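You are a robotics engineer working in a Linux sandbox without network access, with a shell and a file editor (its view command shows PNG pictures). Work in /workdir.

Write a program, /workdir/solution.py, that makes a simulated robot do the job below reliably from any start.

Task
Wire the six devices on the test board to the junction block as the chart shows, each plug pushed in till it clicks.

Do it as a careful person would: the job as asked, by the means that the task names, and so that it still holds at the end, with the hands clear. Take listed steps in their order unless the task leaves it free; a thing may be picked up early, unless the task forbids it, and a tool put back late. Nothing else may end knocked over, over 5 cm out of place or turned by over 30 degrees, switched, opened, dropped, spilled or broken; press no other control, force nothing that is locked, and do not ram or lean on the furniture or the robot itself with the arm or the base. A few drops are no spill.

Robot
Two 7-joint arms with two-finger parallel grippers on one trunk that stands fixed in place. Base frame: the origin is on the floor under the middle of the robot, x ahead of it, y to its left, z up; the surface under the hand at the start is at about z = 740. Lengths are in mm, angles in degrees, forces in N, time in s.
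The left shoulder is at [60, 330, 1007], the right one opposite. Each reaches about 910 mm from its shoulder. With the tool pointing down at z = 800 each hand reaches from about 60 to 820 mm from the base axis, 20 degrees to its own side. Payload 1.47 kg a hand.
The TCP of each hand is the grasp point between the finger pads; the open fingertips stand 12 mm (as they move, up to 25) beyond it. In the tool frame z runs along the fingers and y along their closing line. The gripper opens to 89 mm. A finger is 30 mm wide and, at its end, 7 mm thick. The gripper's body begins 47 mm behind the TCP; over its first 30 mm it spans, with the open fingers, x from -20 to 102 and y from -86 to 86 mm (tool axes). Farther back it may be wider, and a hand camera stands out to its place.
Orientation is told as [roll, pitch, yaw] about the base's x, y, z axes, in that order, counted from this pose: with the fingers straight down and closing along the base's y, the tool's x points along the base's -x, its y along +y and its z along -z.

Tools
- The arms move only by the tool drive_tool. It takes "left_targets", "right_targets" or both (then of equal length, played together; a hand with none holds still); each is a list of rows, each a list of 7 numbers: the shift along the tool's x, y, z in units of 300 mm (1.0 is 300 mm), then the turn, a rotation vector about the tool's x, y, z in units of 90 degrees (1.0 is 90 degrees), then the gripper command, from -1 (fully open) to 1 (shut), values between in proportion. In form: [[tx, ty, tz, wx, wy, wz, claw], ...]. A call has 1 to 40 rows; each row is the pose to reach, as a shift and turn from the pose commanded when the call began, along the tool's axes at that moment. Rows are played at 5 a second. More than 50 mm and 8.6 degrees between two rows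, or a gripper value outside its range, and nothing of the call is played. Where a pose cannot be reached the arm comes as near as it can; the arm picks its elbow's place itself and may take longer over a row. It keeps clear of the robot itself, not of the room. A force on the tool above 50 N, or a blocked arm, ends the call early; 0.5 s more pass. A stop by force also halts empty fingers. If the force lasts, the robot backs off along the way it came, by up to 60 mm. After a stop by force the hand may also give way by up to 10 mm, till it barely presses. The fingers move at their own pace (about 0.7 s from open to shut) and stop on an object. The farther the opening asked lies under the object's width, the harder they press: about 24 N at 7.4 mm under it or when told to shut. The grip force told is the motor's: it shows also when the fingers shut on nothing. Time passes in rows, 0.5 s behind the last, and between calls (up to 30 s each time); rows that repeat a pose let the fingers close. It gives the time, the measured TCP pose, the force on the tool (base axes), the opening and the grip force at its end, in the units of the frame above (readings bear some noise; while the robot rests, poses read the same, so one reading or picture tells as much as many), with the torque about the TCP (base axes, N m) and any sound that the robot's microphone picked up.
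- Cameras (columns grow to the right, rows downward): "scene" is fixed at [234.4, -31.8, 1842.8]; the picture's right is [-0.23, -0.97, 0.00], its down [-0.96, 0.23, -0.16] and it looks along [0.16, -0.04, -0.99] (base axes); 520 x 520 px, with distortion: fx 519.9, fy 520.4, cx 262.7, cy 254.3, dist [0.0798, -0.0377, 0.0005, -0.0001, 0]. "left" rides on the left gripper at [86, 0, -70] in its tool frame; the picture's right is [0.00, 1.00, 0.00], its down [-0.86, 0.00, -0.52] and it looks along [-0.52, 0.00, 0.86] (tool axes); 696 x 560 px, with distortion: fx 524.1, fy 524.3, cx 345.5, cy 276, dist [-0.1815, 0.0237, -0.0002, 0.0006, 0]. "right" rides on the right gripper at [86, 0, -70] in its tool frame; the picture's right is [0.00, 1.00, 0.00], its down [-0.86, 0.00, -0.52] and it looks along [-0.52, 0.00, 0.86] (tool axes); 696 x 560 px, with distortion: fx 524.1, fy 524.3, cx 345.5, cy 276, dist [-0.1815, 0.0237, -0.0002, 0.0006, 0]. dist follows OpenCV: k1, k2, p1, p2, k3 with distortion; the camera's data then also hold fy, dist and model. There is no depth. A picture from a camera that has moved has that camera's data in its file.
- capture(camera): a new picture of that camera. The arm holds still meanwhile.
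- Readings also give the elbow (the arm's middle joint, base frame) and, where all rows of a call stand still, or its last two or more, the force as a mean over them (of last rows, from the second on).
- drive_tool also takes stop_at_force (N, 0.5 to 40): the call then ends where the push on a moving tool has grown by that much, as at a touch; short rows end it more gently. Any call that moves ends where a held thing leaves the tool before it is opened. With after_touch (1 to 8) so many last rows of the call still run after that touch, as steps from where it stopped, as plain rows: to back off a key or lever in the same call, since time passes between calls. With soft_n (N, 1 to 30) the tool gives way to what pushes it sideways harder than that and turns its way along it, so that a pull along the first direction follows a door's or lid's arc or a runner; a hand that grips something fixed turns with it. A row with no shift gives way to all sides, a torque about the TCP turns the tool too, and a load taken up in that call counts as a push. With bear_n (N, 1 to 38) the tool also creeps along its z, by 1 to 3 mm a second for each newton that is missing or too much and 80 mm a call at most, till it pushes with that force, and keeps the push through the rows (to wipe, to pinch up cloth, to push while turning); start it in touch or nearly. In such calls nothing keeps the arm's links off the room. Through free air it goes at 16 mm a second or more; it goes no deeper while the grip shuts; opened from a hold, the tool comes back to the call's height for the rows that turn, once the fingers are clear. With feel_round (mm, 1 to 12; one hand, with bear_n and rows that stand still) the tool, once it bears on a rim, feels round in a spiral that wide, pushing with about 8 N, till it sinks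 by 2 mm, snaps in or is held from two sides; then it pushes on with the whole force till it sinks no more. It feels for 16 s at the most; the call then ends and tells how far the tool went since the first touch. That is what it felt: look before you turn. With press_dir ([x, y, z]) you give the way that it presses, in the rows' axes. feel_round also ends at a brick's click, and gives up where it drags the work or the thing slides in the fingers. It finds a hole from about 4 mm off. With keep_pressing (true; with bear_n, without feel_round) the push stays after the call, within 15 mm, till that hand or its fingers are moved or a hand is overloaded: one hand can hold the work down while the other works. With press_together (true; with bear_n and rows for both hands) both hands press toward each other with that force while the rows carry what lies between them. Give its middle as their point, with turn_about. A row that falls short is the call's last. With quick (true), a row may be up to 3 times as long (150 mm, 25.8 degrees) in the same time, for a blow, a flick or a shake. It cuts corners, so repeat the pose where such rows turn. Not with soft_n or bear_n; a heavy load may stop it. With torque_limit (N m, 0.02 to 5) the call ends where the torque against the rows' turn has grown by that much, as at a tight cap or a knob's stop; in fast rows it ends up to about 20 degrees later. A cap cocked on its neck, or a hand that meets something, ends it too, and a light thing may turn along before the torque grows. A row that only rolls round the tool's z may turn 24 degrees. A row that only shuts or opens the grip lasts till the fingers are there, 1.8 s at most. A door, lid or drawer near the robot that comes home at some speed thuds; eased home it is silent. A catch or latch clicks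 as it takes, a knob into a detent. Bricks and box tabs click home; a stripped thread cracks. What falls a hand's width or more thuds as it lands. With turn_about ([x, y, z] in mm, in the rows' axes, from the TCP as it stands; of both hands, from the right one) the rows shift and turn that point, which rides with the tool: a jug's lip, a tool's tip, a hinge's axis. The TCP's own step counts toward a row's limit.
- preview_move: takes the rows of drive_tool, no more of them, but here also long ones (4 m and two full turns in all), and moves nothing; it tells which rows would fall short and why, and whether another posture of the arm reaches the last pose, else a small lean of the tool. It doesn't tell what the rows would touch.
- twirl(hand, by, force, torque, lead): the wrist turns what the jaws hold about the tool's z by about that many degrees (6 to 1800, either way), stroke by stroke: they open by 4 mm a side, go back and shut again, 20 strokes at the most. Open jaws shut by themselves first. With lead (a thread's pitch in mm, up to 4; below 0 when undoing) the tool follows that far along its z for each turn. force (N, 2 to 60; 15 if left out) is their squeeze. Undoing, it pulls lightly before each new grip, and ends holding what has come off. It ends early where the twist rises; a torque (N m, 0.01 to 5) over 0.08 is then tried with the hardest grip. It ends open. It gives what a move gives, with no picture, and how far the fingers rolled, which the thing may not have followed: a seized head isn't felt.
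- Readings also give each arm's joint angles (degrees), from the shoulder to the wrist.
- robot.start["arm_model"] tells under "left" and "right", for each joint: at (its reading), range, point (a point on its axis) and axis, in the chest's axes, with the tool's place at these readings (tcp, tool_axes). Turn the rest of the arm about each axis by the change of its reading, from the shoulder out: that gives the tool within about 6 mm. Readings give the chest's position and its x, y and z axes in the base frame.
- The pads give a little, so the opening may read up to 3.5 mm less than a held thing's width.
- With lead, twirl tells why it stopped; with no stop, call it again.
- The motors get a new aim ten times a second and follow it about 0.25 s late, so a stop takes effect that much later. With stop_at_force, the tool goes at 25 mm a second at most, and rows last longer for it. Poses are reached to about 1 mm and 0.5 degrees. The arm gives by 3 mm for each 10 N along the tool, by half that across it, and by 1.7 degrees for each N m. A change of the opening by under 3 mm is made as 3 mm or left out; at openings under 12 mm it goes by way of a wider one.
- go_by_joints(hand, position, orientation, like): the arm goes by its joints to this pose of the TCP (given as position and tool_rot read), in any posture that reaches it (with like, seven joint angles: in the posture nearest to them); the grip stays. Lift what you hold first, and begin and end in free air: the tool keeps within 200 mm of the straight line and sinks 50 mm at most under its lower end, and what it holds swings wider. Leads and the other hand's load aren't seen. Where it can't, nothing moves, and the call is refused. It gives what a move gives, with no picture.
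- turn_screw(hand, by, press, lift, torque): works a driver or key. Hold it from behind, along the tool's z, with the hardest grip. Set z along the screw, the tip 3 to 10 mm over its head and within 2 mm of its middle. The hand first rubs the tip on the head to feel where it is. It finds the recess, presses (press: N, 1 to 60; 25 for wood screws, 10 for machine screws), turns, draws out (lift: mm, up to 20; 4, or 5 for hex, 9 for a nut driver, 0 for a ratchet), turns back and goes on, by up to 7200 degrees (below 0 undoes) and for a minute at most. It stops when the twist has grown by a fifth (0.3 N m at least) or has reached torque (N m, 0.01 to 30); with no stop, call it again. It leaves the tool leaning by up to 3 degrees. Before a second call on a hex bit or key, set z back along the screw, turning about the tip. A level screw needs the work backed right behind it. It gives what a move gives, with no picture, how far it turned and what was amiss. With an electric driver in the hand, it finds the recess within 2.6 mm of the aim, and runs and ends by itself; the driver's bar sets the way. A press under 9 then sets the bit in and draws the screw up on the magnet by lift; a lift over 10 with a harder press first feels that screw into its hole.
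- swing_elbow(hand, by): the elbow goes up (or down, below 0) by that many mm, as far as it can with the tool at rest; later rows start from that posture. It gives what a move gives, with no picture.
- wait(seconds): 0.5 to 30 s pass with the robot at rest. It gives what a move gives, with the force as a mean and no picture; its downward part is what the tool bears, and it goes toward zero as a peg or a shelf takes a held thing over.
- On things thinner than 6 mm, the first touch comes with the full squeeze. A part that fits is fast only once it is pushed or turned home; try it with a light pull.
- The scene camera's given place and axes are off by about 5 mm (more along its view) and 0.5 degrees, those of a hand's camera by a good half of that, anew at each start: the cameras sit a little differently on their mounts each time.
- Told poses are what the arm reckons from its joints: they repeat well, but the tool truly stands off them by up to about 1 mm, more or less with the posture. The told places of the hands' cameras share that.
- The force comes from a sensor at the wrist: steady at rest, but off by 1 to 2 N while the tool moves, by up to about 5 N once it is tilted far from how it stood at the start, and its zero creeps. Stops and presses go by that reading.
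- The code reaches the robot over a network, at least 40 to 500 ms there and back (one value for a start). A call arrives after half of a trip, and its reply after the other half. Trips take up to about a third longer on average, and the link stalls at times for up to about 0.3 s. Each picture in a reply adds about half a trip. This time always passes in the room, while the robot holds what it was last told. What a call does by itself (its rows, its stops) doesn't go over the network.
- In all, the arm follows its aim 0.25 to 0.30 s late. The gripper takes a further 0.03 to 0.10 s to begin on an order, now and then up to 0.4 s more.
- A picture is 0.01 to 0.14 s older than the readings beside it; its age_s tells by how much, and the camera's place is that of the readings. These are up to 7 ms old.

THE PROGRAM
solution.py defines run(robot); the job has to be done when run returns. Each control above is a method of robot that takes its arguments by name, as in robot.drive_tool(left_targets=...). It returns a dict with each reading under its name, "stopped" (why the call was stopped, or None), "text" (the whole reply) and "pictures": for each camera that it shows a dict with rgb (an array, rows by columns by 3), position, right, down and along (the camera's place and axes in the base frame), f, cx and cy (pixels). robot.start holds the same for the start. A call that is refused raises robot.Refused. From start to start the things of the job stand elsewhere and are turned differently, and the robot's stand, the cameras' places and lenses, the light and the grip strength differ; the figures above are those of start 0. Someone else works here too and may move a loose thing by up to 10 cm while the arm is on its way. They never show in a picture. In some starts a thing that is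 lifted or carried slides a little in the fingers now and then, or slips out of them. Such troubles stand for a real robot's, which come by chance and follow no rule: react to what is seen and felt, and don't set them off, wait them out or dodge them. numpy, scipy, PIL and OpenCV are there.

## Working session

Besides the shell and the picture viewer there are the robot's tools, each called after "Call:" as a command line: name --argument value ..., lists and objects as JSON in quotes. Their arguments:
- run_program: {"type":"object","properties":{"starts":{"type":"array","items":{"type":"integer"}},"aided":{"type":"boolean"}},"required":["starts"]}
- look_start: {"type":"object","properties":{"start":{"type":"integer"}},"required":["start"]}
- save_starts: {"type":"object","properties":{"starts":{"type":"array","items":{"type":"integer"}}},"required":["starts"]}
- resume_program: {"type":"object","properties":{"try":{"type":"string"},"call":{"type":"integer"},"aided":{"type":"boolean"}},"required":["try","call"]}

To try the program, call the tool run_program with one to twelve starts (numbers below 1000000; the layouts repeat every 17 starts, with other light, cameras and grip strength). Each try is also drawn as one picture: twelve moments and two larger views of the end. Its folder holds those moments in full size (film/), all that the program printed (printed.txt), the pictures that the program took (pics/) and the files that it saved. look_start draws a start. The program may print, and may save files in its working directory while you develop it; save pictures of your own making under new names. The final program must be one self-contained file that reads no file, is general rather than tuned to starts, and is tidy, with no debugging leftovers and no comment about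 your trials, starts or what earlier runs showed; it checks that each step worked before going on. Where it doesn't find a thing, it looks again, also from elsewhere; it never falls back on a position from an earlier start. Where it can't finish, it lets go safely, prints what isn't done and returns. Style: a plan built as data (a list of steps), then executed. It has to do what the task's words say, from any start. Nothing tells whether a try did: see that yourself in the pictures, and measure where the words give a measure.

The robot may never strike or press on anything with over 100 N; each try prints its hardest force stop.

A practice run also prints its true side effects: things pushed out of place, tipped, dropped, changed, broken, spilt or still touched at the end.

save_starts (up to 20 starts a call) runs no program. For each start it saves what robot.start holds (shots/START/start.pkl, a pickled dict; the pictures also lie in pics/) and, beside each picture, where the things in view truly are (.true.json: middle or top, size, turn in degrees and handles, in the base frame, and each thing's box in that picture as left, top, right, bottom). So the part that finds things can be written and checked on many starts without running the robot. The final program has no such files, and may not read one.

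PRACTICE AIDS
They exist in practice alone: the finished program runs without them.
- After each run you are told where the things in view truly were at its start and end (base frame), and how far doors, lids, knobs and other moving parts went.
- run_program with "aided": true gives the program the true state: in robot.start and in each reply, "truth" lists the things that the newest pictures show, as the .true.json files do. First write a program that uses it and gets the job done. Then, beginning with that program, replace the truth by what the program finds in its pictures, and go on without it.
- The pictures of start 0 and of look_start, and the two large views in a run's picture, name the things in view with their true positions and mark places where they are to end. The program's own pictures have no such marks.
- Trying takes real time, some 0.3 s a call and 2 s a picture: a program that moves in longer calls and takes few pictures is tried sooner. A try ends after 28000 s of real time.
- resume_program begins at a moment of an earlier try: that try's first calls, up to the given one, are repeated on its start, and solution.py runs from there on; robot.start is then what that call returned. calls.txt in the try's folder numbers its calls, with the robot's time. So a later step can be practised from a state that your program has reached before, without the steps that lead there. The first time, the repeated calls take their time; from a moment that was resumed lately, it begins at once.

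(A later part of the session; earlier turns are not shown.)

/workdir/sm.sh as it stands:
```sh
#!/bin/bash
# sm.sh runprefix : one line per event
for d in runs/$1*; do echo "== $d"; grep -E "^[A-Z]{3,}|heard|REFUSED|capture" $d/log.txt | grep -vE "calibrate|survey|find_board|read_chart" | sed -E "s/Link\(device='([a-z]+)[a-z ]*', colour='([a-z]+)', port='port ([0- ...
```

```bash
cd /workdir; cat src/50_job.py; cat off.py; nproc; free -g
```

```text
# ---------------------------------------------------------------- the steps

class Job:
    """The state of the work, and the steps that a plan is made of."""

    def __init__(self, robot):
        self.hands = [Hand(robot, side) for side in ("left", "right")]
        self.board = self.table = None
        self.links = []
        self.tails = {}
        self.seated = set()

    def hand_on(self, side):
        return self.hands[0 if side > 0.0 else 1]

    def bring(self, hand, pose, *ahead):
        """Bring an empty hand to a pose in free air, with the other hand out of its way."""
        self.hand_on(-hand.outward).park()
        hand.rise()
        hand.swing_to(pose.at_height(max(pose.place[2], TRAVEL_Z)), pose, *ahead)
        if pose.place[2] < TRAVEL_Z or hand.opening < FULL_OPENING:
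            hand.move(pose, opening=FULL_OPENING, settle=0 if hand.opening == FULL_OPENING else 3)

    def park(self):
        for hand in self.hands:
            hand.park()

    # ------------------------------------------------------------ getting to know the place

    def find_board(self):
        for y in (-1.0, -200.0, 200.0):
            hand = self.hand_on(y)
            self.bring(hand, looking_at(np.array([560.0, y, TABLE_Z]), 420.0))
            self.board = find_board([hand.look()])
            if self.board:
                return
        raise Trouble("the junction block is not in view")

    def calibrate(self, hand):
        """Look at the sockets from several sides, to learn how the camera sits on its mount."""
        pictures = []
        poses = [looking_at(self.board.to_base([0.0, hand.outward * left, 45.0]), distance,
                            hand.outward * azimuth, tilt)
                 for left, distance, azimuth, tilt in ((60, 240, -65, 20), (160, 240, 65, 20),
                                                       (220, 230, 20, 31), (110, 210, 20, 60))]
        self.bring(hand, *poses)
        pictures.append(hand.picture())
        for pose in poses[1:]:
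            hand.move(pose)
            pictures.append(hand.picture())
        hand.mount_error, hand.board = fit_mount(pictures, self.board)
        self.board = hand.board

    def read_chart(self):
        foot, facing, hand = self.board.to_base([PLATE_BACK + 70.0, 0.0, 0.0]), 0.0, self.hands[0]
        for last in (False, False, True):
            self.bring(hand, looking_at(foot + 20.0 * UP, 460.0, facing / 2, 68.0))
            view = hand.look()
            foot, facing = find_chart(view, self.board)
            try:
                self.links = read_chart(view, foot, facing)
                return
            except Trouble:
                hand = self.hand_on(foot[1])
                if last:
                    raise

    def survey(self):
        """Map the table in front of the board."""
        self.table = self.table or TableMap(self.board)
        for ahead, left in ((-170, 420), (-200, 140), (-200, -140), (-170, -420)):
            hand = self.hand_on(left)
            self.bring(hand, looking_at(self.board.to_base([ahead, left, 0.0]), 440.0, 0.0, 20.0))
            self.table.update(hand.look())

    # ------------------------------------------------------------ picking up

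    def awkwardness(self, grip, plug):
        """Zero where the gripper is free to take a plug; more the more is in its way."""
        return self.table.crowding(plug) + 1.0 * grip.hits(self.board, plug)

    def look_again(self, hand, plug, *ahead):
        """See a plug from close by, where it lay or was laid."""
        others = [other for other in self.table.plugs if other is not plug and other.colour == plug.colour]
        self.bring(hand, Grip(hand).close_look(plug), *ahead)
        seen = [other for other in self.table.update(hand.look()) if other.colour == plug.colour]
        if seen:
            gaps = [[min(new.gap_to(old), 150.0) for new in seen] for old in (plug, *others)]
            olds, news = linear_sum_assignment(np.array(gaps) - 150.0)
            if olds[0] == 0 and gaps[0][news[0]] < 150.0:
                found = seen[news[0]]
                log("FOUND", (found.middle - plug.middle).round(), round(wrap(found.azimuth - plug.azimuth)), len(seen), 'crowd', self.table.crowding(found), 'hits', Grip(hand).hits(self.board, found))
                return found
        raise Trouble(f"the {plug.colour} plug is not where it was")

    def free_place(self, hand, wish):
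        """A place near the wished one where a plug lies free and can be picked up."""
        spots = grid(wish.middle, 130, 130, 10.0).reshape(-1, 3)
        spots = spots[self.board.from_base(spots)[:, 0] < -110.0]
        choices, clearance = [], self.table.clearance(wish)
        for turn in (0.0, -30.0, 30.0, -60.0, 60.0, -100.0, 100.0, -140.0, 140.0):
            azimuth = wish.azimuth + turn
            room = np.min([self.table.lookup(clearance, spots + along * level(azimuth))
                           for along in (-35.0, 0.0, 25.0)], axis=0)
            costs = 0.08 * np.linalg.norm(spots - wish.middle, axis=1) + 0.1 * abs(turn) - np.minimum(room, 38.0)
            choices += [(costs[i], replace(wish, middle=spots[i], azimuth=azimuth)) for i in np.argsort(costs)[:30]]
        grip = Grip(hand)
        for _, plug in sorted(choices, key=lambda choice: choice[0]):
            if not grip.hits(self.board, plug) and abs(grip.pose(plug).azimuth - hand.heading(plug.middle)) < 140.0:
                return plug
        raise Trouble("there is no free place on the table")

    def shift(self, hand, plug):
        """Take a plug by any grip that fits, and lay it where it can be taken for plugging in."""
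        place = self.free_place(hand, plug)
        for tilt, turn in ((0.0, 180.0), (0.0, 0.0), (20.0, 180.0), (20.0, 0.0)):
            grip = Grip(hand, tilt, turn)
            way = [*grip.way(plug), *grip.way(place)]
            if (not grip.hits(self.board, plug) and abs(way[0].azimuth - way[-1].azimuth) < 180.0
                    and hand.arm.best_posture(way)[1] > 5.0):
                log("SHIFT", plug.middle, plug.azimuth, place.middle, place.azimuth, tilt, turn)
                hand.prepare(*way)
                close_on(grip, plug, 7.0)
                self.table.plugs.remove(plug)
                hand.move(way[2].shifted(-40.0 * UP))
                set_down(grip, place)
                return place
        raise Trouble(f"the {plug.colour} plug cannot be reached")

    def pick_up(self, hand, plug, *ahead):
        """Take a plug for plugging in; where it lies awkwardly, shift it first."""
        grip = Grip(hand)
        for _ in range(4):
            plug = self.look_again(hand, plug, *grip.way(plug), *ahead)
            if self.awkwardness(grip, plug) < 0.03 and hand.arm.best_posture(grip.way(plug))[1] > 5.0:
                hand.prepare(*grip.way(plug), *ahead)
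                close_on(grip, plug, 2.5)
                self.table.plugs.remove(plug)
                hand.move(grip.way(plug)[-1])
                return plug
            plug = self.shift(hand, plug)
        raise Trouble(f"the {plug.colour} plug does not lie free")

    # ------------------------------------------------------------ wiring

    def beginnings(self, link):
        """The ways to begin a link, each with a cost: a plug, a hand, its socket and where its tail is laid."""
        for plug in self.table.plugs:
            if plug.colour != link.colour:
                continue
            clearance = self.table.clearance(plug)
            for hand in self.hands:
                cost = (100.0 * min(self.awkwardness(Grip(hand), plug), 0.5)
                        + 0.02 * np.linalg.norm(plug.middle - hand.arm.shoulder))
                for socket in (link.port, link.device) if hand.outward == link.side else (link.port,):
                    directions = self.board.yaw + hand.outward * np.arange(116.0, 161.0, 4.0)
                    mouth = np.append(self.board.socket(socket)[:2], PLUG_Z)
                    rooms = [self.table.lookup(clearance, mouth + np.outer([-25.0, 0.0, 25.0, 45.0] + np.array(TAIL_DISTANCE),
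                                                                           level(direction))).min()
                             for direction in directions]
                    direction = directions[np.argmax(rooms)]
                    tail = Plug(mouth + TAIL_DISTANCE * level(direction), direction, link.colour)
                    yield cost - min(max(rooms), 60.0), Beginning(link, plug, hand, socket, tail)

    def choose_beginning(self, links):
        least, best = np.inf, None
        for cost, way in sorted((way for link in links for way in self.beginnings(link)), key=lambda way: way[0]):
            if cost < least:
                ease = way.hand.arm.best_posture(Grip(way.hand).way(way.plug) + way.ahead)[1]
                cost += 3.0 * np.clip(12.0 - ease, 0.0, 60.0)
                if cost < least:
                    least, best = cost, way
        if best is None:
            raise Trouble("no loose lead of the right colour is in view")
        log("CHOOSE", best.link, best.hand.side, best.plug.middle, best.socket, best.tail.middle, best.tail.azimuth, round(least))
        return best

    def first_end(self, links):
        way = self.choose_beginning(links)
        hand, (above, over, *down) = way.hand, way.ahead[:7]
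        self.pick_up(hand, way.plug, *way.ahead)
        hand.move(above, speed=150.0, ramp=SWING_ROWS)
        hand.prepare(*way.ahead[1:])
        hand.move(over, speed=150.0, ramp=SWING_ROWS)
        hand.move(*down, speed=150.0)
        plug_in(hand, way.socket)
        self.seated.add(way.socket)
        return way

    def second_end(self, way):
        link = way.link
        socket = link.device if way.socket == link.port else link.port
        hand = self.hand_on(link.side)
        self.pick_up(hand, way.tail, *way_in(hand, socket))
        plug_in(hand, socket)
        self.seated.add(socket)


@dataclass
class Beginning:
    """How a link is begun: which hand takes which plug to which socket, and how the other plug is to lie."""
    link: Link
    plug: Plug
    hand: Hand
    socket: str
    tail: Plug

    @property
    def ahead(self):
        return [way_up(self.hand, self.plug.middle), *way_to_lay(self.hand, self.socket, self.tail.azimuth),
                *way_in(self.hand, self.socket)[1:]]


def run(robot):
    job = Job(robot)
    job.find_board()
    for hand in job.hands[::-1]:
        job.calibrate(hand)
    job.read_chart()
    job.survey()
    links = list(job.links)
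    while links:
        way = job.first_end(links)
        job.second_end(way)
        links.remove(way.link)
        job.bring(job.hands[0], looking_at(job.board.to_base([-60.0, 0.0, 0.0]), 480.0, 0.0, 40.0))
        job.hands[0].look()
        job.survey()
    job.park()
import pickle,cv2,numpy as np,glob
np.set_printoptions(suppress=True,precision=2,linewidth=200)
def load(run,n):
    p=pickle.load(open(f'/workdir/runs/{run}/c{n}.pkl','rb'))
    if 'pictures' in p: return list(p['pictures'].values())[0]
    p['rgb']=cv2.imread(f'/workdir/runs/{run}/c{n}.png')[...,::-1].copy(); return p
def caps(run): return sorted(int(f.split('/c')[-1][:-4]) for f in glob.glob(f'/workdir/runs/{run}/c*.pkl'))
def gam(im,g=.7): return (255*(np.clip(im,0,255)/255.)**g).astype(np.uint8)
def save(im,f='/workdir/tmp/a.png'): cv2.imwrite(f,np.ascontiguousarray(im[...,::-1]) if im.ndim==3 else im)
def calib(run):
    import sol,os
    f=f'/workdir/runs/{run}/calib.pk'
    if os.path.exists(f):
        m,o,y=pickle.load(open(f,'rb')); return m,sol.Board(o,y)
    ps=[load(run,c) for c in caps(run)[:14]]
    b=sol.find_board([sol.View([p for p in ps if p['who'].startswith('find_board')][-1])]); m={'scene':np.zeros(6)}
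    for cam in('right','left'):
        m[cam],b=sol.fit_mount([p for p in ps if p['who'].startswith('calibrate') and p['cam']==cam],b)
    pickle.dump((m,b.origin,b.yaw),open(f,'wb')); return m,b
def view(run,c):
    import sol
    p=load(run,c); return sol.View(p,calib(run)[0][p['cam']],p['reading'].get(p['cam']+'_width',89))
2
               total        used        free      shared  buff/cache   available
Mem:               3           0           3           0           0           3
Swap:              0           0           0
```

View /workdir/start0/pics/000_scene.png

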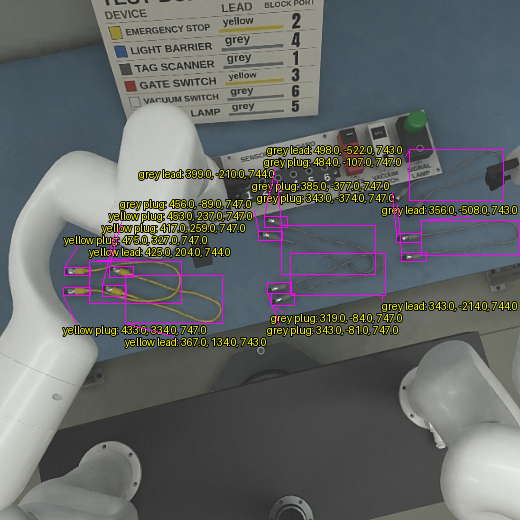

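```bash
cd /workdir; ls runs; ls runs/013_start7; cat mont.py; cat t9.py; ./sm.sh 013 | cut -c1-600
```

```text
002_start0
003_start0
004_start0
005_start0
005_start1
005_start2
005_start3
005_start4
005_start5
006_start1
006_start14
006_start4
006_start6
007_start10
007_start7
008_start10
008_start7
009_start7
010_start10
010_start7
011_start0
011_start1
011_start10
011_start2
011_start3
011_start7
012_start1
012_start10
012_start14
012_start2
012_start4
012_start7
013_start0
013_start1
013_start10
013_start2
013_start3
013_start7
014_start10
c10.pkl
c10.png
c12.pkl
c12.png
c17.pkl
c17.png
c19.pkl
c19.png
c21.pkl
c21.png
c23.pkl
c23.png
c26.pkl
c26.png
c28.pkl
c28.png
c3.pkl
c3.png
c30.pkl
c30.png
c33.pkl
c33.png
c35.pkl
c35.png
c38.pkl
c38.png
c50.pkl
c50.png
c6.pkl
c6.png
c70.pkl
c70.png
c8.pkl
c8.png
calib.pk
calls.txt
film
film.png
log.txt
pics
printed.txt
solution.py
import sys,cv2,numpy as np
# mont.py cols scale files...
n=int(sys.argv[1]); sc=float(sys.argv[2]); ims=[]
for f in sys.argv[3:]:
    im=cv2.imread(f); o=np.zeros((560,696,3),np.uint8); k=min(696/im.shape[1],560/im.shape[0]); im=cv2.resize(im,None,fx=k,fy=k,interpolation=cv2.INTER_AREA)[:560,:696]; o[:im.shape[0],:im.shape[1]]=im
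    o=(255*(o/255.)**.75).astype(np.uint8)
    o=cv2.resize(o,None,fx=sc,fy=sc,interpolation=cv2.INTER_AREA); cv2.putText(o,f.split('/')[-1][:-4],(3,14),0,.5,(0,255,255),1); ims.append(o)
while len(ims)%n: ims.append(ims[0]*0)
cv2.imwrite('/workdir/tmp/a.png',np.vstack([np.hstack(ims[i:i+n]) for i in range(0,len(ims),n)]))
# offline planner test
from off import *; import sol; from sol import *
import sys,time
sol.log=print
class R:
    class Refused(Exception): pass
for run in sys.argv[1:]:
    n=int(run.split('start')[1])%17; R.start=pickle.load(open(f'shots/{n}/start.pkl','rb'))
    job=Job(R); m,b=calib(run); job.board=b; job.table=TableMap(b)
    for h in job.hands: h.board=b
    k=0
    for c in caps(run):
        p=pickle.load(open(f'runs/{run}/c{c}.pkl','rb'))
        if p['who'].startswith('survey') and k<4: job.table.update(view(run,c)); k+=1
    links=[Link('emergency stop','yellow','port 2'),Link('light barrier','grey','port 4'),Link('tag scanner','grey','port 1'),Link('gate switch','yellow','port 3'),Link('vacuum switch','grey','port 6'),Link('signal lamp','grey','port 5')]
    t=time.time(); w=job.choose_beginning(links); print(run,len(job.table.plugs),time.time()-t)
== runs/013_start0
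CHOOSE signal-5 right [ 341.8 -376. 747.5] signal lamp [ 390.2 -603.4 747.5] -135.96519156758862 -52;c38;FOUND [0. 1. 0.] -2 4 crowd 0.0 hits False;c49;RING signal lamp [-0.5 0.1 0. ];#55 R snap;c61;c62;
== runs/013_start1
CHOOSE signal-5 right [ 301.2 -182.9 747.5] signal lamp [ 407.5 -500.3 747.5] -115.9640751126981 -52;c38;FOUND [-0. 2. 0.] -2 3 crowd 0.0 hits False;c49;RING signal lamp [ 0.2 -1.2 0. ];#54 R snap;c60;FOUND [131. 18. 0.] 7 1 crowd 0.0 hits False;c68;RING port 5 [ 1.3 -0.8 -0. ];c82;
== runs/013_start10
CHOOSE vacuum-6 right [ 402. -281. 747.5] vacuum switch [ 392.9 -517.8 747.5] -119.87092357919957 -51;c42;FOUND [1. 1. 0.] 0 4 crowd 0.0 hits False;c53;RING vacuum switch [-0.5 -0.1 -0. ];#60 R snap;c66;FOUND [ 39. -26. 0.] -14 2 crowd 0.0 hits False;c74;RING port 6 [ 0.5 -0.2 0. ];#79 R snap;c85
CHOOSE signal-5 right [ 323.5 -336.3 747.5] port 5 [ 373.3 -335.5 747.5] -127.87092357919957 -52;c98;FOUND [0. 1. 0.] -1 2 crowd 0.0 hits False;c109;RING port 5 [ 0.2 -0.2 -0. ];c141;
== runs/013_start2
CHOOSE tag-1 right [417.1 -37.7 747.5] port 1 [ 400.5 -227.8 747.5] -135.91388772263332 -49;c38;FOUND [0. 2. 0.] -2 4 crowd 0.0 hits False;c49;RING port 1 [-0.4 0.3 0. ];#58 R snap;c65;FOUND [55. 46. 0.] -17 4 crowd 0.0 hits True;SHIFT [ 455.2 -182. 747.5] -153.1972770704438 [ 405.2 -182. 747.5] -153.1972770704438 0.0 0.0;c78;FOUND [3. 1. 0.] -13 2 crowd 0.0 hits True;SHIFT [ 408.5 -181. 747.5] -165.98851641349867 [ 398.5 -181. 747.5] -165.98851641349867 0.0 180.0;c91;FOUND [1. 0. 0.] -2 2 crowd 0.0 hits False;c99;RING tag scanner [0.2 0.5 0. ];c119;
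== runs/013_start3
CHOOSE emergency-2 left [332.5 308. 747.5] emergency stop [428.8 485.6 747.5] 123.86626896075136 -52;c39;FOUND [-0. -1. 0.] 0 2 crowd 0.0 hits False;c51;RING emergency stop [-0.6 0. 0. ];#56 L snap;c62;FOUND [-18. 31. 0.] 25 1 crowd 0.0 hits False;c71;RING port 2 [ 0.1 0.8 -0. ];#76 L snap;c82
CHOOSE signal-5 right [ 353. -243. 747.5] signal lamp [ 454.9 -500.5 747.5] -116.13373103924864 -52;c94;FOUND [ 0. -1. 0.] -1 3 crowd 0.0 hits False;c105;RING signal lamp [ 0.5 -0.2 -0. ];#114 R snap;c120;c121;
== runs/013_start7
CHOOSE signal-5 right [ 337.3 -352.8 747.5] signal lamp [ 380.1 -591.1 747.5] -139.98681304267254 -52;c38;FOUND [-0. 0. 0.] -1 4 crowd 0.0 hits False;c50;RING signal lamp [0.9 0. 0. ];c70;
```

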